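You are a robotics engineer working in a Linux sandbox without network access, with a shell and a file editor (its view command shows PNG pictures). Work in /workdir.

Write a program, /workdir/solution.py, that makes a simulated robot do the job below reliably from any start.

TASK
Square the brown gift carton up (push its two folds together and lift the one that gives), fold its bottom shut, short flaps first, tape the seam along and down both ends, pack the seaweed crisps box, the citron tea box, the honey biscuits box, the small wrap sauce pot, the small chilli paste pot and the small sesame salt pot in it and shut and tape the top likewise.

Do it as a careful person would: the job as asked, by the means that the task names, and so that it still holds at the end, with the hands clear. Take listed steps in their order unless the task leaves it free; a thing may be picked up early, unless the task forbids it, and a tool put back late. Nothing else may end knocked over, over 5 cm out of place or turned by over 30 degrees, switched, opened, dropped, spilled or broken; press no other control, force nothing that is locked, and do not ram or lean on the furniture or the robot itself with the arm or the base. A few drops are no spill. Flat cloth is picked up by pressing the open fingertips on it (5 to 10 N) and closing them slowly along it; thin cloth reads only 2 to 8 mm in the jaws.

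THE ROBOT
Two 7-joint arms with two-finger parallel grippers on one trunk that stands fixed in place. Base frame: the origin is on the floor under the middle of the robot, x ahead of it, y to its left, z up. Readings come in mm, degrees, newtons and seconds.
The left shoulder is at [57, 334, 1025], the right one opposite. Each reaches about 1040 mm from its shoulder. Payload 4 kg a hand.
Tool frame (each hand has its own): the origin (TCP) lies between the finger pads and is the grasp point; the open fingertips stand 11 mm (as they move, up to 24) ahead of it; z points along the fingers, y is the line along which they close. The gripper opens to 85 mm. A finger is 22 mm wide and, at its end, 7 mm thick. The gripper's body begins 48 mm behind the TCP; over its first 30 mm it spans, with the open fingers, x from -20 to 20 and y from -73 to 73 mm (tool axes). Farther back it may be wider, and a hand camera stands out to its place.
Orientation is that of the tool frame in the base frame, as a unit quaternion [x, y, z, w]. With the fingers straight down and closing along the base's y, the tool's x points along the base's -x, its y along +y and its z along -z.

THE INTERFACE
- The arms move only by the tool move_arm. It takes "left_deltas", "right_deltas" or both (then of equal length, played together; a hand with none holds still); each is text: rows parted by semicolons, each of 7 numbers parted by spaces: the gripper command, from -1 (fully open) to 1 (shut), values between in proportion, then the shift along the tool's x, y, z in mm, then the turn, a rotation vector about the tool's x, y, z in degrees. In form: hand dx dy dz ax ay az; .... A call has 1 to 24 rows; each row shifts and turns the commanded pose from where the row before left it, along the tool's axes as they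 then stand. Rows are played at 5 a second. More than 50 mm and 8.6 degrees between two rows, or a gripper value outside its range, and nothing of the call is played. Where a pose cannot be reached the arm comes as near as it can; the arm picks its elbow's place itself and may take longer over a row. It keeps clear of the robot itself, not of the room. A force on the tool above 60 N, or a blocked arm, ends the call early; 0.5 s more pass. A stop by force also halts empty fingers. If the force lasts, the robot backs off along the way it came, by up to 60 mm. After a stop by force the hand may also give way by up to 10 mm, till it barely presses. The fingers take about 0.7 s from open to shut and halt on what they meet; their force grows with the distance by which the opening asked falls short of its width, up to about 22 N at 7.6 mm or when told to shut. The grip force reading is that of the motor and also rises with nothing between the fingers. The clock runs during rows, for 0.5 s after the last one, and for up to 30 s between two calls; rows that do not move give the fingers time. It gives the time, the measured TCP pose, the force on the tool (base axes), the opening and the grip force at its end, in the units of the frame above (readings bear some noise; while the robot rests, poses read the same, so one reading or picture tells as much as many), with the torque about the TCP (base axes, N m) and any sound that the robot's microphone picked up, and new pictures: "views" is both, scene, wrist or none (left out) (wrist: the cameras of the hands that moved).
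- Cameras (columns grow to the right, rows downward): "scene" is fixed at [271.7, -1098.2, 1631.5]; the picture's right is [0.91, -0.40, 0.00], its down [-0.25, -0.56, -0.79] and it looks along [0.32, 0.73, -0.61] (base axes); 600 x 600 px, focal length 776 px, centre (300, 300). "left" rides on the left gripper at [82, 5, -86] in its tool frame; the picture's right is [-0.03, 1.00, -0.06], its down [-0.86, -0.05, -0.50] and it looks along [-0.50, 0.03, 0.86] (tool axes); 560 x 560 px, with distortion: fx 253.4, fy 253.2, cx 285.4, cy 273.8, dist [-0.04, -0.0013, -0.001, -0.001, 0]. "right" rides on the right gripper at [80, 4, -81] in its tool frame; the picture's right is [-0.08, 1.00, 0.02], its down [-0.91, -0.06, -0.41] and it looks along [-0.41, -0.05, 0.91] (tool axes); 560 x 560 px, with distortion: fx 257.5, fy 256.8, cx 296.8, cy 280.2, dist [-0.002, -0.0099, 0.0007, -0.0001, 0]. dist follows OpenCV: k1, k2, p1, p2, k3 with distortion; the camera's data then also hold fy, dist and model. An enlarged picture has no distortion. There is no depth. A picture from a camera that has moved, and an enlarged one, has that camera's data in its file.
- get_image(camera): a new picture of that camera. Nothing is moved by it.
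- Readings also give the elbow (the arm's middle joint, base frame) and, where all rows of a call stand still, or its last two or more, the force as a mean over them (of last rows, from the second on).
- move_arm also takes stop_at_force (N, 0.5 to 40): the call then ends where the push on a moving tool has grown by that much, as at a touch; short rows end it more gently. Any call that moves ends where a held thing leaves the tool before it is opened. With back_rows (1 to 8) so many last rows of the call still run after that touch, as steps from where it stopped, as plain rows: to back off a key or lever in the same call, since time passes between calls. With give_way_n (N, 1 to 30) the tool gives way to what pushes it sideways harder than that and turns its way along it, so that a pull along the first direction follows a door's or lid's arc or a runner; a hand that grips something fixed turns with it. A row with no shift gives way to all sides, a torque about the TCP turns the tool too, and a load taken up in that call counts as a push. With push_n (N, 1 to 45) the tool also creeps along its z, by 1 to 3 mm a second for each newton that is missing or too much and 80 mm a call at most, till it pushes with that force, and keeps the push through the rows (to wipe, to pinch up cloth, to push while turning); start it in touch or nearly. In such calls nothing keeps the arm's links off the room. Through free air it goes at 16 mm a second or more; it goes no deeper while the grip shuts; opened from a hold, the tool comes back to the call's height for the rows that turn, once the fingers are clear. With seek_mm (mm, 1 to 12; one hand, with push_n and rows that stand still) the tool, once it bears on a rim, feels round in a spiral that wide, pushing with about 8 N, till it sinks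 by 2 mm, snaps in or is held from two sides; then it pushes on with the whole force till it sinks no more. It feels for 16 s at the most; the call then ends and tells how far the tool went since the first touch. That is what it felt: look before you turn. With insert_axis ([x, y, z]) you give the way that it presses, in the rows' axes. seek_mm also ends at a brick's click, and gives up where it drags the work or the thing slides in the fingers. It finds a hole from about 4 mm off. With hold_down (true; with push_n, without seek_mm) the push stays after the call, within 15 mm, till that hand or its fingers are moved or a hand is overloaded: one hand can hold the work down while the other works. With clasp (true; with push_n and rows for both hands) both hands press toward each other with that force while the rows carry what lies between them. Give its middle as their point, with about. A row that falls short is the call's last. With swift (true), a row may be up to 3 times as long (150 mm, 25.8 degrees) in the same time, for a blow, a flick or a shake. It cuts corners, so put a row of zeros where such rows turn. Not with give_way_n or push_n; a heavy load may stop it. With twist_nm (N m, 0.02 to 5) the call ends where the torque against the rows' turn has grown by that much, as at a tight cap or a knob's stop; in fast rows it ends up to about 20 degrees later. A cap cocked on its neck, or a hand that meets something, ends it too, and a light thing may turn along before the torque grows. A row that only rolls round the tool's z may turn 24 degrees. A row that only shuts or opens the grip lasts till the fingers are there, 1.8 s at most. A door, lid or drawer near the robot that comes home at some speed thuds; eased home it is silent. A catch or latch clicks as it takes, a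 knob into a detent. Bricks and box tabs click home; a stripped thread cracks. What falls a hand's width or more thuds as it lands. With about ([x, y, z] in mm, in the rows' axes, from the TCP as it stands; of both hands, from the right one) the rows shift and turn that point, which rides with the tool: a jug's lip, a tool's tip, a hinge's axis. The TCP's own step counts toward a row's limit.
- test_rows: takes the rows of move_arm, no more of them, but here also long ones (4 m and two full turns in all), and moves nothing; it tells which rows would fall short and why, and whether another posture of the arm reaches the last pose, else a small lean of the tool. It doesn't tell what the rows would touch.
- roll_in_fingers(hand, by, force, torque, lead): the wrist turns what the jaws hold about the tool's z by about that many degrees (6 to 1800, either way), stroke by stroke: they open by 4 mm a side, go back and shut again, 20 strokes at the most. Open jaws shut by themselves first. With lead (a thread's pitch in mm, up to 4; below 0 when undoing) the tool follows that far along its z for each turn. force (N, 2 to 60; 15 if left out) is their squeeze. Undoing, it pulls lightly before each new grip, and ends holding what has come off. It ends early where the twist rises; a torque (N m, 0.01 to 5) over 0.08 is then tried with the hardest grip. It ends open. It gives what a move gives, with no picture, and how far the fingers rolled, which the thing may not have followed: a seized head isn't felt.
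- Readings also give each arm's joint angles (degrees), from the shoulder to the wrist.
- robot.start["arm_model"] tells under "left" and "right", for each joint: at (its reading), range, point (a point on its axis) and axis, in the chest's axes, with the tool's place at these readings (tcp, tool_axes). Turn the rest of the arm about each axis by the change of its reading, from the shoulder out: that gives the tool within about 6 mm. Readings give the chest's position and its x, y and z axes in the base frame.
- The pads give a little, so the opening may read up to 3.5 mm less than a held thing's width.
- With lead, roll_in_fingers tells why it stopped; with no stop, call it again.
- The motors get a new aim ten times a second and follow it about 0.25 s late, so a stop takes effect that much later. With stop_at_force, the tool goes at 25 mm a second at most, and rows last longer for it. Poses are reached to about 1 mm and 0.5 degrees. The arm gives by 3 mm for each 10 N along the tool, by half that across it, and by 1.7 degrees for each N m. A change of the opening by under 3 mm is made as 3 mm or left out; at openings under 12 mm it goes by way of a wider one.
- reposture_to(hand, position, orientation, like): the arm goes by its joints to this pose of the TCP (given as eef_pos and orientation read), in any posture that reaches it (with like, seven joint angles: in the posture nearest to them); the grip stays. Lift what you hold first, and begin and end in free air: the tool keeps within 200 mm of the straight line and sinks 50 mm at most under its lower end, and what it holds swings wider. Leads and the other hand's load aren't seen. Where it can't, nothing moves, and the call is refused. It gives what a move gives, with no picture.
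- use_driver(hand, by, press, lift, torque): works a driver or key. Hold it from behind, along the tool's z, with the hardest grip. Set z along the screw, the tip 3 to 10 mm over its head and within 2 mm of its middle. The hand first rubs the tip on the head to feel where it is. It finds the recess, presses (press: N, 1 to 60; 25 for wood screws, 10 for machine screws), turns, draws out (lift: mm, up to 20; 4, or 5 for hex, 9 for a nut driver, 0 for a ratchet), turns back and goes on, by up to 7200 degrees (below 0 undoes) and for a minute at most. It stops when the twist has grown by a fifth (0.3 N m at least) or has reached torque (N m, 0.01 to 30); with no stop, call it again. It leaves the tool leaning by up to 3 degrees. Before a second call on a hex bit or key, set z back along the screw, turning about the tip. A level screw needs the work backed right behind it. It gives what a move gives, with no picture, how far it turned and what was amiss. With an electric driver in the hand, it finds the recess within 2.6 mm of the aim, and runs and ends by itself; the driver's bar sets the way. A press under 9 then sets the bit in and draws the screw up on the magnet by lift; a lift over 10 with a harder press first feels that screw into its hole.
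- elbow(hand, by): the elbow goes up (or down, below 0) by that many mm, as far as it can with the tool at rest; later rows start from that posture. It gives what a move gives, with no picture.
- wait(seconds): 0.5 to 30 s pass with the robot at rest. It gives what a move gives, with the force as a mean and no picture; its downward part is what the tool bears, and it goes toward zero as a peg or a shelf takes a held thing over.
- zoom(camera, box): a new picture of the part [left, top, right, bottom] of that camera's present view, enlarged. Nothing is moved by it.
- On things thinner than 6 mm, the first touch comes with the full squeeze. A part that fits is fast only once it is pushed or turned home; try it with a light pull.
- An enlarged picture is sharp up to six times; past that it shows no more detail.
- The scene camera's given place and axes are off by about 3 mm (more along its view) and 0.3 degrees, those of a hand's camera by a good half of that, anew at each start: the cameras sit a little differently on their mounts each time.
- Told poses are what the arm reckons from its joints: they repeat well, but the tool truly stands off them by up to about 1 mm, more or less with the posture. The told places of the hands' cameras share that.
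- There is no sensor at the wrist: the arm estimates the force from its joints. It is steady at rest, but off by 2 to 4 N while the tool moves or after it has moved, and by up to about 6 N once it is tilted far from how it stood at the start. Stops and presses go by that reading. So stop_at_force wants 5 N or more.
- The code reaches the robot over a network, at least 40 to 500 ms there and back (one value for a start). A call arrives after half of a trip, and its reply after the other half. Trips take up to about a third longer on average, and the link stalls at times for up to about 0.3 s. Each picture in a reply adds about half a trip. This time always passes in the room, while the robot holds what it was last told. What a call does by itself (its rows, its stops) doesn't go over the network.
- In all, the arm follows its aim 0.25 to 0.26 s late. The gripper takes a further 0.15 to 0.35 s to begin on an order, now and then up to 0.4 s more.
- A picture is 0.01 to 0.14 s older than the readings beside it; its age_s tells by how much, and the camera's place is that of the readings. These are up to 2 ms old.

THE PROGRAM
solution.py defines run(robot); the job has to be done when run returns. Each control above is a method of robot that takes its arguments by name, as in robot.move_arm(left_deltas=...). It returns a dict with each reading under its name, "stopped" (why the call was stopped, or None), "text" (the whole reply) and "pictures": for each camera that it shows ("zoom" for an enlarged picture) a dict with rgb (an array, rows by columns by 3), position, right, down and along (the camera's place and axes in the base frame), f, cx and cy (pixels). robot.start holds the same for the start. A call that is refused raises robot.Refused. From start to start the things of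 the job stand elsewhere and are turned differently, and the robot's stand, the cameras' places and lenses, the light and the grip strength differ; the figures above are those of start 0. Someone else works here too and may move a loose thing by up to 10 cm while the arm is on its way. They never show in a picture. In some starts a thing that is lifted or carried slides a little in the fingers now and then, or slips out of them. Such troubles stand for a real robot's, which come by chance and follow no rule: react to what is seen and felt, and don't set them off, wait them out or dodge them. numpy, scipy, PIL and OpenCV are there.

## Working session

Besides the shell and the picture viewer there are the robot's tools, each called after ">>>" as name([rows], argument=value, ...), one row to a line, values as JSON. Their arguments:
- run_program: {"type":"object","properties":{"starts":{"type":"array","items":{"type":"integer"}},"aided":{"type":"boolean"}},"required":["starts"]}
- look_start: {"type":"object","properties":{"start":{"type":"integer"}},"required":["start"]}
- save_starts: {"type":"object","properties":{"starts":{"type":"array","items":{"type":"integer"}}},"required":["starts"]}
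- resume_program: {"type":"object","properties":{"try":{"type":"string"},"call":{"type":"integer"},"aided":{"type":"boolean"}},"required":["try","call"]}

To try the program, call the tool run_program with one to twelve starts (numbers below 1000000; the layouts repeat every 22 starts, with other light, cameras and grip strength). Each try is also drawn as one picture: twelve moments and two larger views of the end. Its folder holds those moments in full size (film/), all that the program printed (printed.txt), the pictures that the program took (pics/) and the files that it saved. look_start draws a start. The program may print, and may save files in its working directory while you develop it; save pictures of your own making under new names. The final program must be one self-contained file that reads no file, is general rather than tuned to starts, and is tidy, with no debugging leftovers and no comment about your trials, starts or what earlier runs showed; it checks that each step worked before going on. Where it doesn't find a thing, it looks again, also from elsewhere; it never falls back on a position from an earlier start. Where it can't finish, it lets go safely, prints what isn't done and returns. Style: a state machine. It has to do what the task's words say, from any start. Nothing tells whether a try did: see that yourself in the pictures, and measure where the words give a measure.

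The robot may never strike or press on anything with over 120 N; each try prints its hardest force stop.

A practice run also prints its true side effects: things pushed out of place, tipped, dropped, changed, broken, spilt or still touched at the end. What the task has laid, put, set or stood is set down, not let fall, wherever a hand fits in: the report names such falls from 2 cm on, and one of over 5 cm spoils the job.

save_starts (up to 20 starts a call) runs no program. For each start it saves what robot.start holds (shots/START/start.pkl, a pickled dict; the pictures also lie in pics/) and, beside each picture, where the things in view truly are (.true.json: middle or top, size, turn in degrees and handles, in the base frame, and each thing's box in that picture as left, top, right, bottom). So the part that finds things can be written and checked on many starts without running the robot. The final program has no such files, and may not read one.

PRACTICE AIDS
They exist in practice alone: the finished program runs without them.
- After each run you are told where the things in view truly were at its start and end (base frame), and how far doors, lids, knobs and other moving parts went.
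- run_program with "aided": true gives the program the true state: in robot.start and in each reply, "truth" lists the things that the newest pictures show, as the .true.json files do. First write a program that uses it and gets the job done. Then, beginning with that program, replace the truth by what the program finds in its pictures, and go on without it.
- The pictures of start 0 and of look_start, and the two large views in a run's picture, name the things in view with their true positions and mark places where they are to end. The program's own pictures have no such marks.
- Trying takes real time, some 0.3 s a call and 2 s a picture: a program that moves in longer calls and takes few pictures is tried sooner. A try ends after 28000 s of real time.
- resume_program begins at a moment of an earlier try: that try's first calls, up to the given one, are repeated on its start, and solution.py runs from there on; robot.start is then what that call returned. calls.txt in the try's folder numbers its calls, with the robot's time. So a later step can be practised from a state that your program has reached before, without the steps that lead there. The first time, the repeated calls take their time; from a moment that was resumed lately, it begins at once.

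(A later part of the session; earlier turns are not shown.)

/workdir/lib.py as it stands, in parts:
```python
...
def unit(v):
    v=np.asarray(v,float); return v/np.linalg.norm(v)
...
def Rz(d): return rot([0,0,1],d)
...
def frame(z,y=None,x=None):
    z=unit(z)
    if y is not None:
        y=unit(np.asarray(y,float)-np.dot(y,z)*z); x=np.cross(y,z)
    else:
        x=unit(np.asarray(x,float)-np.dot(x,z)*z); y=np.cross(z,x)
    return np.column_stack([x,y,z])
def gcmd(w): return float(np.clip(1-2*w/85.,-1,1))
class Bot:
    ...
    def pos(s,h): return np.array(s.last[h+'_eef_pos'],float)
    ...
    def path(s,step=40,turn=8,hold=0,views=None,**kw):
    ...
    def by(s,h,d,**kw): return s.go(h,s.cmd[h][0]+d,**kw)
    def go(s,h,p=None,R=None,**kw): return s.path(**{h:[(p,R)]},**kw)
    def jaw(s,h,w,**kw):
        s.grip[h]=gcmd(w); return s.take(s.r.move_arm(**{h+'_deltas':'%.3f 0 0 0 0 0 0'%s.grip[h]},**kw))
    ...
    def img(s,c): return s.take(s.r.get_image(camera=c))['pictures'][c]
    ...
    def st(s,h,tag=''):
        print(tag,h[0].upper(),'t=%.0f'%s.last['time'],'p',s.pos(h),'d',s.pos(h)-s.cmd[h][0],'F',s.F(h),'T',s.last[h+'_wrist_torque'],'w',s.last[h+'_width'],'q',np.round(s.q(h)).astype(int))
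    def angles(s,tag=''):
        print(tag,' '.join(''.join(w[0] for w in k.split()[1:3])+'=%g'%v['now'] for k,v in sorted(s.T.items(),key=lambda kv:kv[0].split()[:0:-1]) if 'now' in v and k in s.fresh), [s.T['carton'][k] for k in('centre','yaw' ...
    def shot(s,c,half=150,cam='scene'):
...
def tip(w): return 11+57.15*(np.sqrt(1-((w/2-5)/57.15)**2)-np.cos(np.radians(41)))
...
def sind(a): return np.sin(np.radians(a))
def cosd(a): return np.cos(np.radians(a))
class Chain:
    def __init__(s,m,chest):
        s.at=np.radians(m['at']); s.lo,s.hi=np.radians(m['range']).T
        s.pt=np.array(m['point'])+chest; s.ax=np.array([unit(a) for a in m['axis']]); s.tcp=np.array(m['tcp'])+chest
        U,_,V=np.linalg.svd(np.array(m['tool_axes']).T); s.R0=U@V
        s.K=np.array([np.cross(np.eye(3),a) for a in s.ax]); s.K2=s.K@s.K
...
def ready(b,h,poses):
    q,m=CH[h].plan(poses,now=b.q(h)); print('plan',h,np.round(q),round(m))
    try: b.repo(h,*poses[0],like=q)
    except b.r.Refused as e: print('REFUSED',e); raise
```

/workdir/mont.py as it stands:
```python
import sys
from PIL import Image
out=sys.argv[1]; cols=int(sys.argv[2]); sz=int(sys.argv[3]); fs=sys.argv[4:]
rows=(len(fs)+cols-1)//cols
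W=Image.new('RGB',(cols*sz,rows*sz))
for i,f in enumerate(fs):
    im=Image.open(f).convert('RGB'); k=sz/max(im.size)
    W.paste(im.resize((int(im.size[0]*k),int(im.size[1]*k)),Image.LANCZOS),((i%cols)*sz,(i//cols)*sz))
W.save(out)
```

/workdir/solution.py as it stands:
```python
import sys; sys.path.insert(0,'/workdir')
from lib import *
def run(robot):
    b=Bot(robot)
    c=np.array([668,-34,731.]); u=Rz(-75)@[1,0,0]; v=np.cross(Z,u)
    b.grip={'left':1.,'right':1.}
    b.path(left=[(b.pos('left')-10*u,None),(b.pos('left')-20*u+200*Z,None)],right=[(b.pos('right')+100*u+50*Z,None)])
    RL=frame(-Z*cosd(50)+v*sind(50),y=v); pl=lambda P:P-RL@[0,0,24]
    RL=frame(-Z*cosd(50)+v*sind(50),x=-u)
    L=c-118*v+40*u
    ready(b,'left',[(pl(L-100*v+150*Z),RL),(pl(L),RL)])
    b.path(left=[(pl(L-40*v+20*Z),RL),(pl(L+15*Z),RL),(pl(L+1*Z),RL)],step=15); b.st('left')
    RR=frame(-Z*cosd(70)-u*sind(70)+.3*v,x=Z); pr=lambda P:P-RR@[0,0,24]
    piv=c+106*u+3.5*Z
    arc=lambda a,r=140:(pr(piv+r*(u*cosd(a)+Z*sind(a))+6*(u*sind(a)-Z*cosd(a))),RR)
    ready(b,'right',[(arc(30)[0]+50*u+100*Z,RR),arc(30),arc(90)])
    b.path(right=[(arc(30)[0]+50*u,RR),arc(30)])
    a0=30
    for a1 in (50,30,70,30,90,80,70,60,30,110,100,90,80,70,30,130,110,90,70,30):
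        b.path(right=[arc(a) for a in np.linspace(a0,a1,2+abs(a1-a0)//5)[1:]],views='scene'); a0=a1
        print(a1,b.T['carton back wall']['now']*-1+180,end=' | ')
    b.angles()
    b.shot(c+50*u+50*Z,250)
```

>>> resume_program(try="009_start5", call=29, aided=true)

```text
start 5: the program crashed; ended at 76 s after 4 calls; force stops 0; side effects: gift carton front bottom is still touched; picture: runs/011_start5/film.png
truly, at the start (base frame, mm): brown gift carton middle [667.0, -29.0, 733.0], turned -75.0 degrees; seaweed crisps box middle [733.0, 252.0, 753.0], turned -114.0 degrees; brown gift carton inside top [629.0, -39.0, 814.0], turned -75.0 degrees; citron tea box middle [689.0, 304.0, 753.0], turned -125.0 degrees; honey biscuits box middle [629.0, 355.0, 753.0], turned -125.0 degrees; small wrap sauce pot middle [563.0, 309.0, 753.0], turned 130.0 degrees; small chilli paste pot middle [667.0, 198.0, 753.0], turned 165.0 degrees; small sesame salt pot middle [613.0, 255.0, 753.0], turned 48.0 degrees; brown gift carton left bottom flap middle [581.0, -26.0, 739.0], turned to 0.0 degrees (shut 90.0, open 0.0); brown gift carton front bottom flap middle [584.0, -51.0, 733.0], turned to 0.0 degrees (shut 90.0, open 0.0); brown gift carton left wall middle [661.0, -5.0, 739.0], turned to 2.0 degrees (shut 90.0, open 0.0); brown gift carton back bottom flap middle [625.0, -206.0, 742.0], turned to 0.0 degrees (shut 90.0, open 0.0); goods tray middle [657.0, 274.0, 737.0], turned -137.0 degrees; brown gift carton right bottom flap middle [635.0, -229.0, 736.0], turned to -0.0 degrees (shut 90.0, open 0.0); brown gift carton back wall middle [708.0, -184.0, 742.0], turned to 178.0 degrees (shut 90.0, open 0.0); brown gift carton left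 top flap middle [741.0, 16.0, 739.0], turned to 0.0 degrees (shut 90.0, open 0.0)
truly, at the end (base frame, mm): brown gift carton middle [668.0, -34.0, 733.0], turned -75.0 degrees; seaweed crisps box middle [733.0, 252.0, 753.0], turned -114.0 degrees; brown gift carton inside top [630.0, -45.0, 815.0], turned -75.0 degrees; citron tea box middle [689.0, 304.0, 753.0], turned -125.0 degrees; honey biscuits box middle [629.0, 355.0, 753.0], turned -125.0 degrees; small wrap sauce pot middle [563.0, 309.0, 753.0], turned 130.0 degrees; small chilli paste pot middle [667.0, 198.0, 753.0], turned 165.0 degrees; small sesame salt pot middle [613.0, 255.0, 753.0], turned 48.0 degrees; brown gift carton front bottom flap middle [585.0, -57.0, 733.0], turned to -0.0 degrees (shut 90.0, open 0.0); brown gift carton left bottom flap middle [578.0, -15.0, 785.0], turned to -0.0 degrees (shut 90.0, open 0.0); brown gift carton back bottom flap middle [618.0, -180.0, 833.0], turned to 0.0 degrees (shut 90.0, open 0.0); brown gift carton right bottom flap middle [633.0, -220.0, 781.0], turned to -0.0 degrees (shut 90.0, open 0.0); brown gift carton left wall middle [658.0, 7.0, 785.0], turned to 37.1 degrees (shut 90.0, open 0.0); brown gift carton back wall middle [701.0, -157.0, 833.0], turned to 142.9 degrees (shut 90.0, open 0.0); brown gift carton right wall middle [712.0, -199.0, 781.0], turned to 37.1 degrees (shut 90.0, open 0.0); brown gift carton front top flap middle [752.0, -12.0, 733.0], turned to 0.0 degrees (shut 90.0, open 0.0)
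truly, parts that move: brown gift carton left bottom flap turns from 90 (shut) to 0 (open) degrees: 0 at the start, 0 to 0 on the way, -0 at the end; brown gift carton front bottom flap turns from 90 (shut) to 0 (open) degrees: 0 at the start, 0 to 0 on the way, -0 at the end; brown gift carton left wall turns from 90 (shut) to 0 (open) degrees: 2 at the start, 2 to 103.3 on the way, 37.1 at the end; brown gift carton back bottom flap turns from 90 (shut) to 0 (open) degrees: 0 at the start, 0 to 0 on the way, 0 at the end; brown gift carton right bottom flap turns from 90 (shut) to 0 (open) degrees: -0 at the start, -0 to -0 on the way, -0 at the end; brown gift carton back wall turns from 90 (shut) to 0 (open) degrees: 178 at the start, 76.7 to 178 on the way, 142.9 at the end; brown gift carton left top flap turns from 90 (shut) to 0 (open) degrees: 0 at the start, 0 to 0 on the way, -0 at the end; brown gift carton right wall turns from 90 (shut) to 0 (open) degrees: 10 at the start, 6.7 to 103.3 on the way, 37.1 at the end
plan left [  79.   48.   11.   84. -128.  -58.  -29.] 25
 L t=76 p [ 547.2 -108.1  752.4] d [ 0.6 -0.2  5. ] F [-4.7  2.  11. ] T [0.06, 0.11, -0.18] w 0.0 q [  71   65   15   81 -120  -43  -39]
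plan right [150. -85. 146.  20. -33. 101. 106.] -4
REFUSED it found no way there; nothing moved
Traceback (most recent call last):
  File "solution.py", line 16, in run
    ready(b,'right',[(arc(30)[0]+50*u+100*Z,RR),arc(30),arc(90)])
    ~~~~~^^^^^^^^^^^^^^^^^^^^^^^^^^^^^^^^^^^^^^^^^^^^^^^^^^^^^^^^
  File "/workdir/lib.py", line 173, in ready
    try: b.repo(h,*poses[0],like=q)
         ~~~~~~^^^^^^^^^^^^^^^^^^^^
  File "/workdir/lib.py", line 68, in repo
    r=s.take(s.r.reposture_to(**a)); s.cmd[h]=(np.array(p,float),R)
             ~~~~~~~~~~~~~~~~^^^^^
Refused: it found no way there; nothing moved
```

```bash
cd /workdir && python3 - <<'E'
s=open('lib.py').read()
s=s.replace("s.lo,s.hi=np.radians(m['range']).T\n","s.lo,s.hi=np.radians(m['range']).T; s.lo[:3]=np.radians([-130,-30,-140]); s.hi[[0,2]]=np.radians([130,140])\n")
open('lib.py','w').write(s)
s=open('solution.py').read()
s=s.replace("+.3*v,x=Z","+.9*v,x=Z")
open('solution.py','w').write(s)
E
```

```text
(no output)
```

>>> resume_program(try="009_start5", call=29, aided=true)

```text
start 5: the program ran to its end; ended at 129 s after 27 calls; force stops 0; side effects: gift carton front bottom is still touched; picture: runs/012_start5/film.png
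truly, at the start (base frame, mm): brown gift carton middle [667.0, -29.0, 733.0], turned -75.0 degrees; seaweed crisps box middle [733.0, 252.0, 753.0], turned -114.0 degrees; brown gift carton inside top [629.0, -39.0, 814.0], turned -75.0 degrees; citron tea box middle [689.0, 304.0, 753.0], turned -125.0 degrees; honey biscuits box middle [629.0, 355.0, 753.0], turned -125.0 degrees; small wrap sauce pot middle [563.0, 309.0, 753.0], turned 130.0 degrees; small chilli paste pot middle [667.0, 198.0, 753.0], turned 165.0 degrees; small sesame salt pot middle [613.0, 255.0, 753.0], turned 48.0 degrees; brown gift carton left bottom flap middle [581.0, -26.0, 739.0], turned to 0.0 degrees (shut 90.0, open 0.0); brown gift carton front bottom flap middle [584.0, -51.0, 733.0], turned to 0.0 degrees (shut 90.0, open 0.0); brown gift carton left wall middle [661.0, -5.0, 739.0], turned to 2.0 degrees (shut 90.0, open 0.0); brown gift carton back bottom flap middle [625.0, -206.0, 742.0], turned to 0.0 degrees (shut 90.0, open 0.0); goods tray middle [657.0, 274.0, 737.0], turned -137.0 degrees; brown gift carton right bottom flap middle [635.0, -229.0, 736.0], turned to -0.0 degrees (shut 90.0, open 0.0); brown gift carton back wall middle [708.0, -184.0, 742.0], turned to 178.0 degrees (shut 90.0, open 0.0); brown gift carton left top flap middle [741.0, 16.0, 739.0], turned to 0.0 degrees (shut 90.0, open 0.0)
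truly, at the end (base frame, mm): brown gift carton middle [669.0, -34.0, 733.0], turned -75.0 degrees; seaweed crisps box middle [733.0, 252.0, 753.0], turned -114.0 degrees; citron tea box middle [689.0, 304.0, 753.0], turned -125.0 degrees; honey biscuits box middle [629.0, 355.0, 753.0], turned -125.0 degrees; small wrap sauce pot middle [563.0, 309.0, 753.0], turned 130.0 degrees; small chilli paste pot middle [667.0, 198.0, 753.0], turned 165.0 degrees; small sesame salt pot middle [613.0, 255.0, 753.0], turned 48.0 degrees; brown gift carton front bottom flap middle [585.0, -57.0, 733.0], turned to -0.0 degrees (shut 90.0, open 0.0); brown gift carton right wall middle [703.0, -163.0, 810.0], turned to 70.9 degrees (shut 90.0, open 0.0); brown gift carton right bottom flap middle [624.0, -184.0, 810.0], turned to -0.0 degrees (shut 90.0, open 0.0); brown gift carton left bottom flap middle [568.0, 22.0, 811.0], turned to -0.0 degrees (shut 90.0, open 0.0); brown gift carton back bottom flap middle [599.0, -107.0, 888.0], turned to 0.0 degrees (shut 90.0, open 0.0); brown gift carton right top flap middle [783.0, -141.0, 810.0], turned to -0.0 degrees (shut 90.0, open 0.0); red tape gun middle [778.0, -404.0, 760.0], turned 7.0 degrees; brown gift carton left wall middle [648.0, 44.0, 811.0], turned to 70.9 degrees (shut 90.0, open 0.0); brown gift carton back wall middle [682.0, -85.0, 888.0], turned to 109.1 degrees (shut 90.0, open 0.0)
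truly, parts that move: brown gift carton left bottom flap turns from 90 (shut) to 0 (open) degrees: 0 at the start, 0 to 0 on the way, -0 at the end; brown gift carton front bottom flap turns from 90 (shut) to 0 (open) degrees: 0 at the start, 0 to 0 on the way, -0 at the end; brown gift carton left wall turns from 90 (shut) to 0 (open) degrees: 2 at the start, 2 to 132 on the way, 70.9 at the end; brown gift carton back bottom flap turns from 90 (shut) to 0 (open) degrees: 0 at the start, 0 to 0 on the way, 0 at the end; brown gift carton right bottom flap turns from 90 (shut) to 0 (open) degrees: -0 at the start, -0 to -0 on the way, -0 at the end; brown gift carton back wall turns from 90 (shut) to 0 (open) degrees: 178 at the start, 48 to 178 on the way, 109.1 at the end; brown gift carton left top flap turns from 90 (shut) to 0 (open) degrees: 0 at the start, 0 to 0 on the way, -0 at the end; brown gift carton back top flap turns from 90 (shut) to 0 (open) degrees: 0 at the start, 0 to 0 on the way, 0 at the end
plan left [  79.   48.   11.   84. -128.  -58.  -29.] 25
 L t=76 p [ 547.3 -108.2  752.3] d [ 0.7 -0.3  4.9] F [-3.6  2.1 11.8] T [-0.01, 0.22, -0.17] w 0.0 q [  71   65   14   80 -120  -43  -39]
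plan right [-24.  63.   5.  75.  95. -80. -43.] 24
50 53.400000000000006 | 30 37.900000000000006 | 70 72.4 | 30 37.900000000000006 | 90 91.0 | 80 81.4 | 70 71.9 | 60 62.7 | 30 37.900000000000006 | 110 110.8 | 100 100.1 | 90 90.9 | 80 81.2 | 70 72.2 | 30 44.69999999999999 | 130 132.0 | 110 110.9 | 90 91.0 | 70 72.4 | 30 72.4 |  bb=0 fb=-0 lb=-0 rb=-0 rt=-0 lw=70.9 rw=70.9 [[669.0, -34.0, 733.0], -75.0, 0]
```

```bash
cd /workdir
cat > solution.py <<'E'
import sys; sys.path.insert(0,'/workdir')
from lib import *
def run(robot):
    b=Bot(robot)
    C=b.T['carton']; zt=C['foot_top_z'][0]; c=np.array(C['centre']); c[2]=zt
    u=Rz(C['yaw'])@[1,0,0]; v=np.cross(Z,u)
    G=b.T['red tape gun']; g=np.array(G['centre']); Rg=Rz(G['yaw'])
    be=45; Rt=frame([sind(be),0,-cosd(be)],x=[0,0,1]); pt=np.array([-55,-16.5,3])
    p0=g+Rg@pt; R0=Rg@Rt
    roller=np.array([141.5,-50.5,0])
    def gun(P,t,lean):
        gx=-Z*cosd(lean)-t*sind(lean); gy=-t*cosd(lean)+Z*sind(lean); Q=np.column_stack([gx,gy,np.cross(gx,gy)])
        return P+Q@(pt-roller),Q@Rt
    t=unit(-v-.6*u); A=c+200*u+70*v+(12.5+12)*Z
    ready(b,'right',[(p0+120*Z,R0),(p0,R0),(p0+200*Z,R0),gun(A+80*Z,t,30),gun(A,t,30),gun(A+t*150,t,30),gun(A+t*150,t,-40)])
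    b.jaw('right',50); b.go('right',p0,R0,step=20); b.jaw('right',0,views='wrist'); b.st('right')
    b.by('right',200*Z,step=15,views='wrist',hold=3); b.st('right'); print(b.T['red tape gun'])
    b.path(right=[gun(A+80*Z,t,30)],turn=5,step=25,views='both',hold=3); b.st('right'); print(b.T['red tape gun'])
    b.shot(A+150*Z,200)
    b.grip['left']=gcmd(85); RL=frame(-Z+.5*u+.3*v,x=u+.6*v); L=c+20*u+90*v
    ready(b,'left',[(L+150*Z,RL),(L,RL)]); b.go('left',L+(12+5-10)*Z-RL[:,2]*11,step=15); b.st('left')
    b.path(right=[gun(A+15*Z,t,30)],step=15); b.shot(A+20*Z,60)
    for k in (8,4,0,-4,-8):
        b.path(right=[gun(A+k*Z,t,30)],hold=3); b.st('right',k)
    b.shot(A+20*Z,60)
    for k in (10,20,40,80,130):
        r=b.path(right=[gun(A-6*Z+t*k,t,30)],step=5,hold=3); b.st('right',k); print([l for l in r['text'].split('\n') if 'sound' in l or 'heard' in l])
    b.shot(A+t*70+20*Z,120); b.img('right')
    b.path(right=[gun(A+30*Z+t*150,t,30)],step=5,hold=3); b.st('right','up'); b.shot(A+t*120+20*Z,80); b.img('right')
E
```

```text
(no output)
```

>>> run_program(starts=[1], aided=true)

```text
start 1: the program ran to its end; ended at 57 s after 27 calls; force stops 0; side effects: gift carton left top is still touched; gift gun is still touched; picture: runs/013_start1/film.png
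truly, at the start (base frame, mm): brown gift carton middle [568.0, -277.0, 736.0], turned -86.0 degrees; seaweed crisps box middle [611.0, -18.0, 756.0], turned 73.0 degrees; brown gift carton inside top [528.0, -280.0, 818.0], turned -86.0 degrees; citron tea box middle [684.0, -15.0, 756.0], turned -86.0 degrees; honey biscuits box middle [761.0, -20.0, 756.0], turned 72.0 degrees; small wrap sauce pot middle [761.0, -110.0, 756.0], turned 91.0 degrees; small chilli paste pot middle [693.0, -95.0, 756.0], turned -102.0 degrees; small sesame salt pot middle [612.0, -99.0, 756.0], turned 130.0 degrees; brown gift carton back wall middle [578.0, -437.0, 745.0], turned to 178.0 degrees (shut 90.0, open 0.0); brown gift carton back bottom flap middle [492.0, -443.0, 745.0], turned to 0.0 degrees (shut 90.0, open 0.0); brown gift carton back top flap middle [665.0, -431.0, 745.0], turned to 0.0 degrees (shut 90.0, open 0.0); red tape gun middle [607.0, -634.0, 763.0], turned -37.0 degrees; brown gift carton front bottom flap middle [482.0, -283.0, 736.0], turned to 0.0 degrees (shut 90.0, open 0.0); brown gift carton left wall middle [566.0, -252.0, 743.0], turned to 2.0 degrees (shut 90.0, open 0.0); brown gift carton front top flap middle [654.0, -272.0, 736.0], turned to 0.0 degrees (shut 90.0, open 0.0); brown gift carton left bottom flap middle [484.0, -258.0, 743.0], turned to 0.0 degrees (shut 90.0, open 0.0)
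truly, at the end (base frame, mm): brown gift carton middle [570.0, -279.0, 736.0], turned -86.0 degrees; seaweed crisps box middle [611.0, -18.0, 756.0], turned 73.0 degrees; brown gift carton inside top [531.0, -281.0, 818.0], turned -86.0 degrees; citron tea box middle [684.0, -15.0, 756.0], turned -86.0 degrees; honey biscuits box middle [761.0, -20.0, 756.0], turned 72.0 degrees; small wrap sauce pot middle [761.0, -110.0, 756.0], turned 91.0 degrees; small chilli paste pot middle [693.0, -95.0, 756.0], turned -102.0 degrees; small sesame salt pot middle [612.0, -99.0, 756.0], turned 130.0 degrees; brown gift carton front top flap middle [656.0, -273.0, 736.0], turned to -0.0 degrees (shut 90.0, open 0.0); brown gift carton left top flap middle [651.0, -248.0, 742.0], turned to 0.4 degrees (shut 90.0, open 0.0); red tape gun middle [496.0, -390.0, 937.0], turned -22.0 degrees; brown gift carton left wall middle [569.0, -253.0, 743.0], turned to 2.0 degrees (shut 90.0, open 0.0); brown gift carton back top flap middle [666.0, -433.0, 745.0], turned to 0.4 degrees (shut 90.0, open 0.0); brown gift carton back wall middle [580.0, -438.0, 745.0], turned to 178.0 degrees (shut 90.0, open 0.0); brown gift carton left bottom flap middle [486.0, -259.0, 743.0], turned to 0.0 degrees (shut 90.0, open 0.0); brown gift carton front bottom flap middle [484.0, -284.0, 736.0], turned to 0.0 degrees (shut 90.0, open 0.0)
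truly, parts that move: brown gift carton back wall turns from 90 (shut) to 0 (open) degrees: 178 at the start, 178 to 178 on the way, 178 at the end; brown gift carton back bottom flap turns from 90 (shut) to 0 (open) degrees: 0 at the start, 0 to 0 on the way, 0 at the end; brown gift carton back top flap turns from 90 (shut) to 0 (open) degrees: 0 at the start, 0 to 0.5 on the way, 0.4 at the end; brown gift carton front bottom flap turns from 90 (shut) to 0 (open) degrees: 0 at the start, 0 to 0 on the way, 0 at the end; brown gift carton left wall turns from 90 (shut) to 0 (open) degrees: 2 at the start, 2 to 2 on the way, 2 at the end; brown gift carton front top flap turns from 90 (shut) to 0 (open) degrees: 0 at the start, -0.1 to 0 on the way, -0 at the end; brown gift carton left bottom flap turns from 90 (shut) to 0 (open) degrees: 0 at the start, 0 to 0 on the way, 0 at the end; brown gift carton right wall turns from 90 (shut) to 0 (open) degrees: 2 at the start, 2 to 2 on the way, 2 at the end
plan right [ -0.  34.  35. 124.  26. -20. -42.] -62
 R t=11 p [ 552.5 -614.3  766.3] d [-0.6 -0.2  0.3] F [5.1 1.9 0.6] T [-0.21, 0.59, -0.53] w 22.1 q [ -2  54  33 125  15 -40 -40]
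 R t=15 p [ 552.9 -613.6  966.4] d [-0.2  0.5  0.4] F [ 5.4 -0.4 -5.4] T [0.01, 0.83, -0.19] w 22.1 q [ -5  21  26 119  27  -3 -38]
{'name': 'red tape gun', 'centre': [608.0, -633.0, 961.0], 'size': [307.0, 125.0, 58.0], 'yaw': -37.0, 'tilt': 3, 'foot_top_z': [925.0, 998.0], 'handles': [[523.0, -591.0, 966.0]]}
 R t=21 p [ 589.1 -443.4 1025.8] d [ 0.  -0.3  0.1] F [ 2.3 -0.1 -3.8] T [0.36, 0.35, 0.49] w 22.1 q [-68  31 -44 103 -44  40 -41]
{'name': 'red tape gun', 'centre': [630.0, -458.0, 986.0], 'size': [307.0, 125.0, 58.0], 'yaw': -22.0, 'tilt': 92, 'foot_top_z': [821.0, 1151.0], 'handles': [[573.0, -434.0, 1058.0]]}
plan left [ 52.  72.  49.  25. -58.  63.  24.] 3
 L t=31 p [ 655.6 -289.7  759.8] d [-0.4 -3.6  9.3] F [-2.3 -0.5  6.4] T [-0.28, 0.35, -0.16] w 86.0 q [ 54  78  41  34 -59  49  32]
8 R t=34 p [ 589.3 -442.7  953.6] d [ 0.2  0.4 -0.1] F [ 3.3  1.  -2.8] T [0.25, 0.37, 0.42] w 22.1 q [-68  40 -45 108 -47  30 -30]
4 R t=36 p [ 588.9 -443.4  949.3] d [-0.2 -0.3 -0.4] F [ 3.2  0.8 -2.7] T [0.19, 0.41, 0.52] w 22.1 q [-68  41 -45 108 -47  30 -30]
0 R t=37 p [ 588.6 -443.1  946.5] d [-0.5  0.   0.8] F [3.7 0.7 0.4] T [0.22, 0.42, 0.56] w 22.1 q [-68  41 -45 108 -47  29 -29]
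-4 R t=39 p [ 589.  -442.8  945. ] d [-0.1  0.3  3.3] F [2.6 0.1 5.5] T [0.01, 0.16, 0.43] w 22.1 q [-68  42 -46 109 -48  28 -28]
-8 R t=40 p [ 588.8 -442.8  942.7] d [-0.3  0.3  5. ] F [2.4 0.7 7.2] T [-0.12, -0.16, 0.51] w 22.1 q [-69  42 -46 109 -48  27 -26]
10 R t=42 p [ 581.1 -438.9  943.4] d [ 0.9 -0.3  3.7] F [3.8 0.2 5.9] T [-0.16, -0.26, 0.47] w 22.1 q [-70  42 -48 111 -49  26 -25]
[]
20 R t=44 p [ 571.7 -434.6  943.9] d [ 0.4 -0.6  4.2] F [3.9 0.2 6.2] T [-0.14, -0.23, 0.36] w 22.1 q [-72  42 -49 113 -50  25 -24]
[]
40 R t=46 p [ 554.3 -425.6  944.1] d [ 0.9 -0.6  4.4] F [ 3.2 -0.5  6.6] T [-0.09, -0.17, 0.53] w 22.1 q [-74  41 -52 116 -51  24 -22]
[]
80 R t=50 p [ 518.9 -407.8  944.7] d [ 1.1 -1.   5. ] F [ 4.  -1.2  7.5] T [-0.1, -0.28, 0.56] w 22.1 q [-80  40 -57 123 -54  20 -18]
[]
130 R t=53 p [ 474.3 -385.7  944.7] d [ 1.1 -1.5  5. ] F [ 4.2 -0.7  5.6] T [0.17, -0.3, 0.55] w 22.1 q [-88  40 -65 132 -58  16 -12]
[]
up R t=56 p [ 455.7 -375.   976.3] d [0.3 0.1 0.6] F [ 2.8  0.8 -2.2] T [0.19, 0.56, 0.37] w 22.1 q [-93  30 -66 132 -56  26 -20]
```

```bash
cd /workdir && ls runs/013_start1/pics/*.png; python3 mont.py v/a.png 4 480 runs/013_start1/pics/*zoom*.png $(ls runs/013_start1/pics/*right.png | tail -3)
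```

```text
runs/013_start1/pics/000_left.png
runs/013_start1/pics/000_right.png
runs/013_start1/pics/000_scene.png
runs/013_start1/pics/005_right.png
runs/013_start1/pics/007_right.png
runs/013_start1/pics/008_right.png
runs/013_start1/pics/008_scene.png
runs/013_start1/pics/009_zoom.png
runs/013_start1/pics/014_zoom.png
runs/013_start1/pics/022_zoom.png
runs/013_start1/pics/030_zoom.png
runs/013_start1/pics/031_right.png
runs/013_start1/pics/033_zoom.png
runs/013_start1/pics/034_right.png
```

View /workdir/v/a.png

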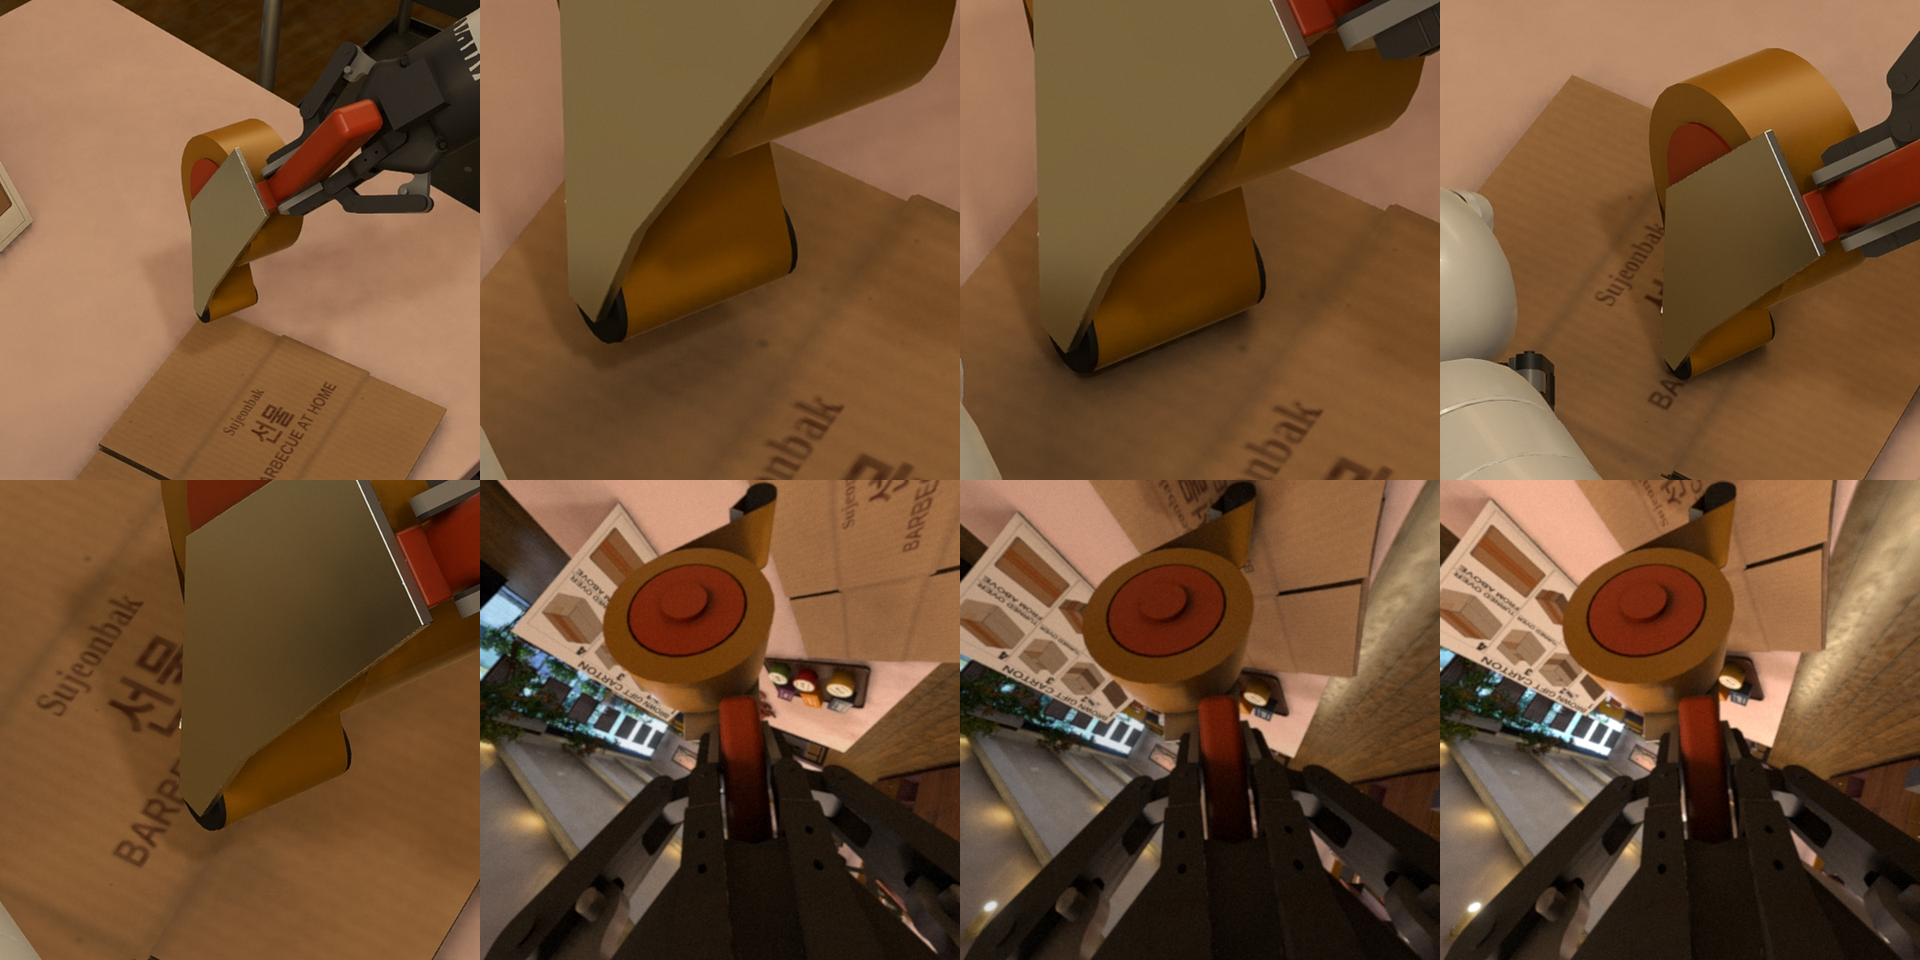

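```bash
cd /workdir && tail -2 runs/012_start5/calls.txt; cat >> lib.py <<'E'
def cframe(b):
    "centre of the walls, u (left->right), v (bottom->top), w (front->back) from the truth"
    b.img('scene'); T=b.T
    W={k:np.array(T['carton %s wall'%k]['centre']) for k in('left','right','back') if 'carton %s wall'%k in b.fresh}
    if 'carton' in b.fresh: W['front']=np.array(T['carton']['centre'])
    return W
E
cat > solution.py <<'E'
import sys; sys.path.insert(0,'/workdir')
from lib import *
def run(robot):
    b=Bot(robot)
    c=np.array([669,-34,731.]); u=Rz(-75)@[1,0,0]; v=np.cross(Z,u)
    b.grip={'left':1.,'right':1.}
    b.cmd['left']=(b.pos('left')-4.9*Z,b.R('left'))
    RR=frame(-Z*cosd(70)-u*sind(70)+.9*v,x=Z); pr=lambda P:P-RR@[0,0,24]
    piv=c+106*u+3.5*Z
    arc=lambda a,r=140:(pr(piv+r*(u*cosd(a)+Z*sind(a))+6*(u*sind(a)-Z*cosd(a))),RR)
    a0=30
    for a1 in (140,70,146,70):
        b.path(right=[arc(a) for a in np.linspace(a0,a1,2+abs(a1-a0)//5)[1:]],views='scene'); a0=a1
        b.angles(a1)
    b.path(left=[(b.pos('left')+20*Z,None),(b.pos('left')+30*Z-60*v,None),(b.pos('left')+200*Z-100*v-150*u,None)],right=[(b.pos('right')+100*Z+40*u,None)],views='scene'); b.angles()
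    m=c+80*Z
    def pose(h,a,gap,up=0):
        s=1 if h=='right' else -1
        lean=-v*cosd(a)+Z*sind(a)
        R=frame(-s*u*cosd(35)-lean*sind(35),x=lean)
        return m+up*Z+s*u*(105+gap)-R@[11,0,tip(30)],R
    b.grip={'left':gcmd(30),'right':gcmd(30)}
    seq=[(15,30,0),(15,-5,0),(15,-5,30),(30,-5,70),(60,-5,85),(90,-5,85),(105,-5,70),(105,-5,47),(105,25,47)]
    for h in b.grip: ready(b,h,[pose(h,15,40,120)]+[pose(h,*k) for k in seq])
    for i,k in enumerate(seq):
        b.path(left=[pose('left',*k)],right=[pose('right',*k)],step=10,turn=4,views='scene'); b.angles(k)
        if i in(1,4,7): b.st('left'); b.st('right'); b.shot(m+50*Z,250)
    b.path(left=[pose('left',105,80,200)],right=[pose('right',105,80,200)],views='both')
    for k in b.fresh:
        if 'carton' in k: print({a:c for a,c in b.T[k].items() if a not in('box','moves','shut_open')},file=open('truth.txt','a'))
E
```

```text
55 128.9 s get_image
56 129.0 s zoom
```

>>> resume_program(try="012_start5", call=55, aided=true)

```text
start 5: the program ran to its end; ended at 181 s after 20 calls; force stops 0; side effects: none; picture: runs/014_start5/film.png
truly, at the start (base frame, mm): brown gift carton middle [667.0, -29.0, 733.0], turned -75.0 degrees; seaweed crisps box middle [733.0, 252.0, 753.0], turned -114.0 degrees; brown gift carton inside top [629.0, -39.0, 814.0], turned -75.0 degrees; citron tea box middle [689.0, 304.0, 753.0], turned -125.0 degrees; honey biscuits box middle [629.0, 355.0, 753.0], turned -125.0 degrees; small wrap sauce pot middle [563.0, 309.0, 753.0], turned 130.0 degrees; small chilli paste pot middle [667.0, 198.0, 753.0], turned 165.0 degrees; small sesame salt pot middle [613.0, 255.0, 753.0], turned 48.0 degrees; brown gift carton left bottom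 flap middle [581.0, -26.0, 739.0], turned to 0.0 degrees (shut 90.0, open 0.0); brown gift carton front bottom flap middle [584.0, -51.0, 733.0], turned to 0.0 degrees (shut 90.0, open 0.0); brown gift carton left wall middle [661.0, -5.0, 739.0], turned to 2.0 degrees (shut 90.0, open 0.0); brown gift carton back bottom flap middle [625.0, -206.0, 742.0], turned to 0.0 degrees (shut 90.0, open 0.0); goods tray middle [657.0, 274.0, 737.0], turned -137.0 degrees; brown gift carton right bottom flap middle [635.0, -229.0, 736.0], turned to -0.0 degrees (shut 90.0, open 0.0); brown gift carton back wall middle [708.0, -184.0, 742.0], turned to 178.0 degrees (shut 90.0, open 0.0); brown gift carton left top flap middle [741.0, 16.0, 739.0], turned to 0.0 degrees (shut 90.0, open 0.0)
truly, at the end (base frame, mm): brown gift carton middle [585.0, -49.0, 857.0], turned -73.0 degrees; seaweed crisps box middle [733.0, 252.0, 753.0], turned -114.0 degrees; brown gift carton inside top [663.0, -25.0, 897.0], turned -73.0 degrees; small wrap sauce pot middle [563.0, 309.0, 753.0], turned 130.0 degrees; small chilli paste pot middle [667.0, 198.0, 753.0], turned 165.0 degrees; brown gift carton right wall middle [696.0, -130.0, 857.0], turned to 87.2 degrees (shut 90.0, open 0.0); brown gift carton left bottom flap middle [632.0, 74.0, 940.0], turned to -0.0 degrees (shut 90.0, open 0.0); brown gift carton left wall middle [632.0, 74.0, 857.0], turned to 87.2 degrees (shut 90.0, open 0.0); brown gift carton right bottom flap middle [696.0, -130.0, 940.0], turned to -0.0 degrees (shut 90.0, open 0.0); brown gift carton right top flap middle [696.0, -130.0, 775.0], turned to -0.0 degrees (shut 90.0, open 0.0); brown gift carton left top flap middle [632.0, 74.0, 775.0], turned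 to 0.0 degrees (shut 90.0, open 0.0); brown gift carton back wall middle [743.0, -7.0, 857.0], turned to 92.8 degrees (shut 90.0, open 0.0); brown gift carton back bottom flap middle [743.0, -7.0, 944.0], turned to 0.1 degrees (shut 90.0, open 0.0); brown gift carton front bottom flap middle [585.0, -49.0, 944.0], turned to -0.0 degrees (shut 90.0, open 0.0); brown gift carton front top flap middle [585.0, -49.0, 771.0], turned to 0.5 degrees (shut 90.0, open 0.0); brown gift carton back top flap middle [743.0, -7.0, 771.0], turned to -0.0 degrees (shut 90.0, open 0.0)
truly, parts that move: brown gift carton left bottom flap turns from 90 (shut) to 0 (open) degrees: 0 at the start, 0 to 0 on the way, -0 at the end; brown gift carton front bottom flap turns from 90 (shut) to 0 (open) degrees: 0 at the start, 0 to 0 on the way, -0 at the end; brown gift carton left wall turns from 90 (shut) to 0 (open) degrees: 2 at the start, 2 to 135 on the way, 87.2 at the end; brown gift carton back bottom flap turns from 90 (shut) to 0 (open) degrees: 0 at the start, 0 to 0.1 on the way, 0.1 at the end; brown gift carton right bottom flap turns from 90 (shut) to 0 (open) degrees: -0 at the start, -0 to -0 on the way, -0 at the end; brown gift carton back wall turns from 90 (shut) to 0 (open) degrees: 178 at the start, 45 to 178 on the way, 92.8 at the end; brown gift carton left top flap turns from 90 (shut) to 0 (open) degrees: 0 at the start, 0 to 0 on the way, 0 at the end; brown gift carton back top flap turns from 90 (shut) to 0 (open) degrees: 0 at the start, 0 to 0 on the way, -0 at the end
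2. -15. 128.  41. -73.  86.] 14
plan right [ -5.  63.  22.  79.  80. -96.  37.] -98
(15, 30, 0) fb=-0 lb=-0 rb=-0 ft=0 lt=-0 rt=-0 bw=95.2 lw=84.8 rw=84.8 [[666.0, -18.0, 733.0], -70.0, 0]
(15, -5, 0) bb=0 fb=0 lb=-0 rb=-0 lt=-0 rt=-0 bw=92 lw=88 rw=88 [[672.0, -32.0, 733.0], -70.0, 0]
 L t=167 p [631.9  93.8 811.9] d [ 0.   7.2 -0.4] F [-4.5 11.6  0.6] T [-0.02, 0.0, -0.01] w 30.3 q [ -5  72 -14 120  37 -81  95]
 R t=167 p [ 699.8 -165.8  814.5] d [ 2.7 -8.8  2.2] F [  2.8 -13.8   1.2] T [0.8, -0.42, 0.12] w 30.3 q [ -4  75  16  79  76 -91  48]
(15, -5, 30) bb=0 fb=0 lb=-0 rb=-0 lt=-0 rt=-0 bw=91.1 lw=88.9 rw=88.9 [[673.0, -32.0, 760.0], -70.0, 0]
(30, -5, 70) bb=0 fb=0 lb=-0 rb=-0 lt=-0 rt=-0 bw=90.8 lw=89.2 rw=89.2 [[652.0, -38.0, 803.0], -70.0, 16]
(60, -5, 85) bb=0 fb=0 lb=-0 rb=-0 lt=-0 rt=-0 bw=90.5 lw=89.6 rw=89.5 [[617.0, -48.0, 837.0], -72.0, 46]
 L t=172 p [635.1  93.7 898.8] d [ 1.1  6.5 -1.4] F [-5.1 10.  -1.6] T [0.06, -0.28, 0.17] w 30.0 q [-25  51 -42 110  67 -20  26]
 R t=172 p [ 701.5 -166.   900.4] d [ 2.2 -9.6  0.2] F [ 2.7 -8.8 -1.4] T [0.26, -0.12, -0.03] w 30.3 q [  3  62  27  64  98 -90 -18]
(90, -5, 85) bb=0 fb=0 lb=-0 rb=-0 bt=0 ft=0.1 lt=-0 rt=-0 bw=90 lw=90.1 rw=90 [[596.0, -53.0, 873.0], -75.0, 77]
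REACH ['right hand out of reach, approached as far as the arm can: row 3 (row 3: joint 4 at its end (1 is at the shoulder); short by 3.0 mm and 3.0 degrees)']
(105, -5, 70) bb=0 fb=0 lb=-0 rb=-0 bt=0 ft=0.1 lt=-0 rt=-0 bw=89.4 lw=90.6 rw=90.6 [[592.0, -52.0, 877.0], -77.0, 86]
REACH ['right hand out of reach, approached as far as the arm can: row 2 (row 2: joint 4 at its end (1 is at the shoulder); short by 8.0 mm and 2.0 degrees)']
(105, -5, 47) bb=0 fb=0 lb=-0 rb=-0 bt=0 ft=0.1 lt=-0 rt=-0 bw=88.4 lw=91.6 rw=91.6 [[592.0, -55.0, 866.0], -77.0, 88]
 L t=177 p [638.8  95.  869.1] d [0. 0. 0.] F [-6.7 16.7  0.1] T [0.34, -0.25, 0.16] w 30.9 q [-13  56 -20  83 127 -53 -73]
 R t=177 p [ 699.6 -165.3  885.4] d [0. 0. 0.] F [  4.8 -15.8  -0.2] T [0.2, 0.13, 0.44] w 30.3 q [  -5   86   33    2   95 -114  -88]
REACH ['right hand out of reach, approached as far as the arm can: row 1 (row 1: joint 4 at its end (1 is at the shoulder); short by 6.0 mm and 1.0 degrees)']
(105, 25, 47) bb=0 fb=0 lb=-0 rb=-0 bt=0 ft=0.1 lt=-0 rt=-0 bw=89.3 lw=90.7 rw=90.7 [[589.0, -53.0, 865.0], -77.0, 88]
REACH ['right hand out of reach, approached as far as the arm can: row 1 (row 1: joint 4 at its end (1 is at the shoulder); short by 30.0 mm and 1.0 degrees)']
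```

```bash
cd /workdir && head -7 runs/014_start5/printed.txt; cat runs/014_start5/truth.txt | sed "s/'//g; s/brown gift //"; tail -1 runs/014_start5/calls.txt;  python3 mont.py v/a.png 4 450 runs/014_start5/pics/*zoom*.png $(ls runs/014_start5/pics/*scene.png | tail -1)
```

```text
140 bb=0 fb=-0 lb=-0 rb=-0 bt=0 ft=0 rt=-0 bw=45 lw=135 rw=135 [[669.0, -27.0, 733.0], -73.0, 0]
70 bb=0 fb=-0 lb=-0 rb=-0 bt=0 rt=-0 bw=100.4 rw=79.6 [[669.0, -27.0, 733.0], -73.0, 0]
146 bb=0 fb=-0 lb=-0 rb=-0 bt=0 ft=0 rt=-0 bw=45 lw=135 rw=135 [[668.0, -16.0, 733.0], -70.0, 0]
70 bb=0 fb=-0 lb=-0 rb=-0 rt=-0 bw=94.9 lw=85.1 rw=85.1 [[667.0, -17.0, 733.0], -70.0, 0]
 bb=0 lb=-0 rb=-0 bt=0 rt=-0 bw=95.2 lw=84.8 rw=84.8 [[666.0, -18.0, 733.0], -70.0, 0]
plan left [-11.  52. -15. 128.  41. -73.  86.] 14
plan right [ -5.  63.  22.  79.  80. -96.  37.] -98
{name: carton, centre: [585.0, -49.0, 857.0], size: [210.0, 91.0, 4.0], yaw: -73.0, tilt: 90, foot_top_z: [812.0, 903.0]}
{name: carton inside, top: [663.0, -25.0, 897.0], size: [198.0, 148.0], yaw: -73.0}
{name: carton right wall, centre: [696.0, -130.0, 857.0], axis: [0.0, 0.0, 1.0], pivot: [618.0, -149.0, 857.0], now: 87.2}
{name: carton left bottom flap, centre: [632.0, 74.0, 940.0], handles: [[657.0, 80.0, 972.0]], axis: [0.97, 0.25, 0.0], pivot: [632.0, 74.0, 899.0], now: -0.0}
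{name: carton left wall, centre: [632.0, 74.0, 857.0], axis: [0.0, 0.0, 1.0], pivot: [710.0, 92.0, 857.0], now: 87.2}
{name: carton right bottom flap, centre: [696.0, -130.0, 940.0], handles: [[671.0, -137.0, 972.0]], axis: [-0.97, -0.25, 0.0], pivot: [696.0, -130.0, 899.0], now: -0.0}
{name: carton right top flap, centre: [696.0, -130.0, 775.0], handles: [[696.0, -130.0, 743.0]], axis: [0.97, 0.25, 0.0], pivot: [696.0, -130.0, 816.0], now: -0.0}
{name: carton left top flap, centre: [632.0, 74.0, 775.0], handles: [[632.0, 74.0, 743.0]], axis: [-0.97, -0.25, 0.0], pivot: [632.0, 74.0, 816.0], now: 0.0}
{name: carton back wall, centre: [743.0, -7.0, 857.0], axis: [0.0, 0.0, 1.0], pivot: [773.0, -108.0, 857.0], now: 92.8}
{name: carton back bottom flap, centre: [743.0, -7.0, 944.0], handles: [[754.0, -40.0, 976.0]], axis: [0.3, -0.95, 0.0], pivot: [743.0, -7.0, 903.0], now: 0.1}
{name: carton front bottom flap, centre: [585.0, -49.0, 944.0], handles: [[575.0, -17.0, 976.0]], axis: [-0.3, 0.95, 0.0], pivot: [585.0, -49.0, 903.0], now: -0.0}
{name: carton front top flap, centre: [585.0, -49.0, 771.0], handles: [[586.0, -49.0, 739.0]], axis: [0.3, -0.95, 0.0], pivot: [585.0, -49.0, 812.0], now: 0.5}
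{name: carton back top flap, centre: [743.0, -7.0, 771.0], handles: [[743.0, -7.0, 739.0]], axis: [-0.3, 0.95, 0.0], pivot: [743.0, -7.0, 812.0], now: -0.0}
75 180.5 s move_arm
```

View /workdir/v/a.png

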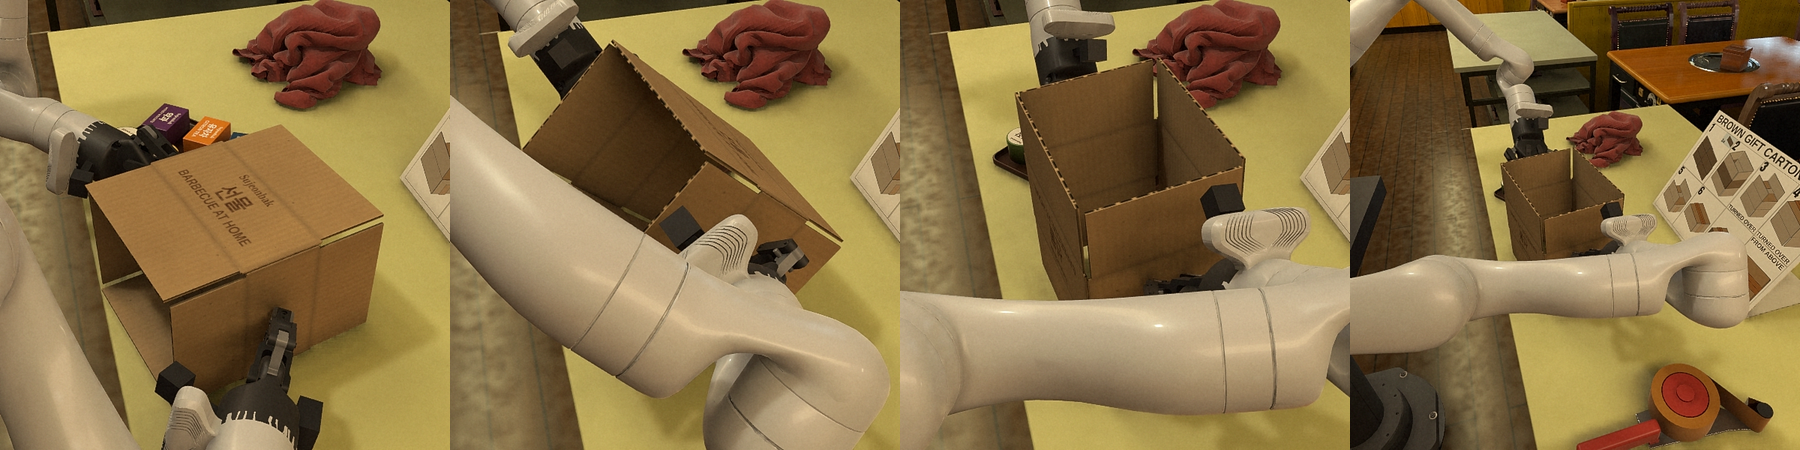

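```bash
cd /workdir && cat > solution.py <<'E'
import sys; sys.path.insert(0,'/workdir')
from lib import *
def run(robot):
    b=Bot(robot)
    m=np.array([664,-28,857.]); u=Rz(-74)@[1,0,0]; w=np.cross(Z,u)
    b.path(left=[(b.pos('left')-60*u,None),(b.pos('left')-80*u+150*Z,None)],right=[(b.pos('right')+40*u-40*w,None),(b.pos('right')+70*u+150*Z-120*w,None)])
    b.grip={'left':1.,'right':1.}
    def pose(h,a,r=62,off=0):
        s=1 if h=='right' else -1
        lean=np.interp(a,[0,90,135],[60,35,25])
        R=frame(-s*u*sind(lean)-Z*cosd(lean)+.18*w,x=s*u)
        e=Z*cosd(a)-s*u*sind(a); n=s*u*cosd(a)+Z*sind(a)
        P=m+s*u*106.8+41.6*Z+r*e+(1.75+off)*n+15*w
        k=11*abs(R[:,0]@n)+7*abs(R[:,1]@n)
        return P+k*n-R@[0,0,24],R
    for h in b.grip: ready(b,h,[pose(h,0,90,40)]+[pose(h,a) for a in(0,45,90,135)])
    def to(a0,a1):
        A=np.linspace(a0,a1,2+abs(a1-a0)//8)
        b.path(left=[pose('left',a) for a in A],right=[pose('right',a) for a in A],views='both'); b.angles(a1)
    b.path(left=[pose('left',0,62,20)],right=[pose('right',0,62,20)])
    to(0,45); to(45,0); to(0,90); b.shot(m+50*Z,250); to(90,10); to(10,90); to(90,10); to(10,90); robot.wait(seconds=30); to(90,10); to(10,133); b.st('left'); b.st('right'); b.shot(m+50*Z,250); to(133,40); to(40,133); robot.wait(seconds=30); to(133,40)
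    b.shot(m+50*Z,250)
E
```

```text
(no output)
```

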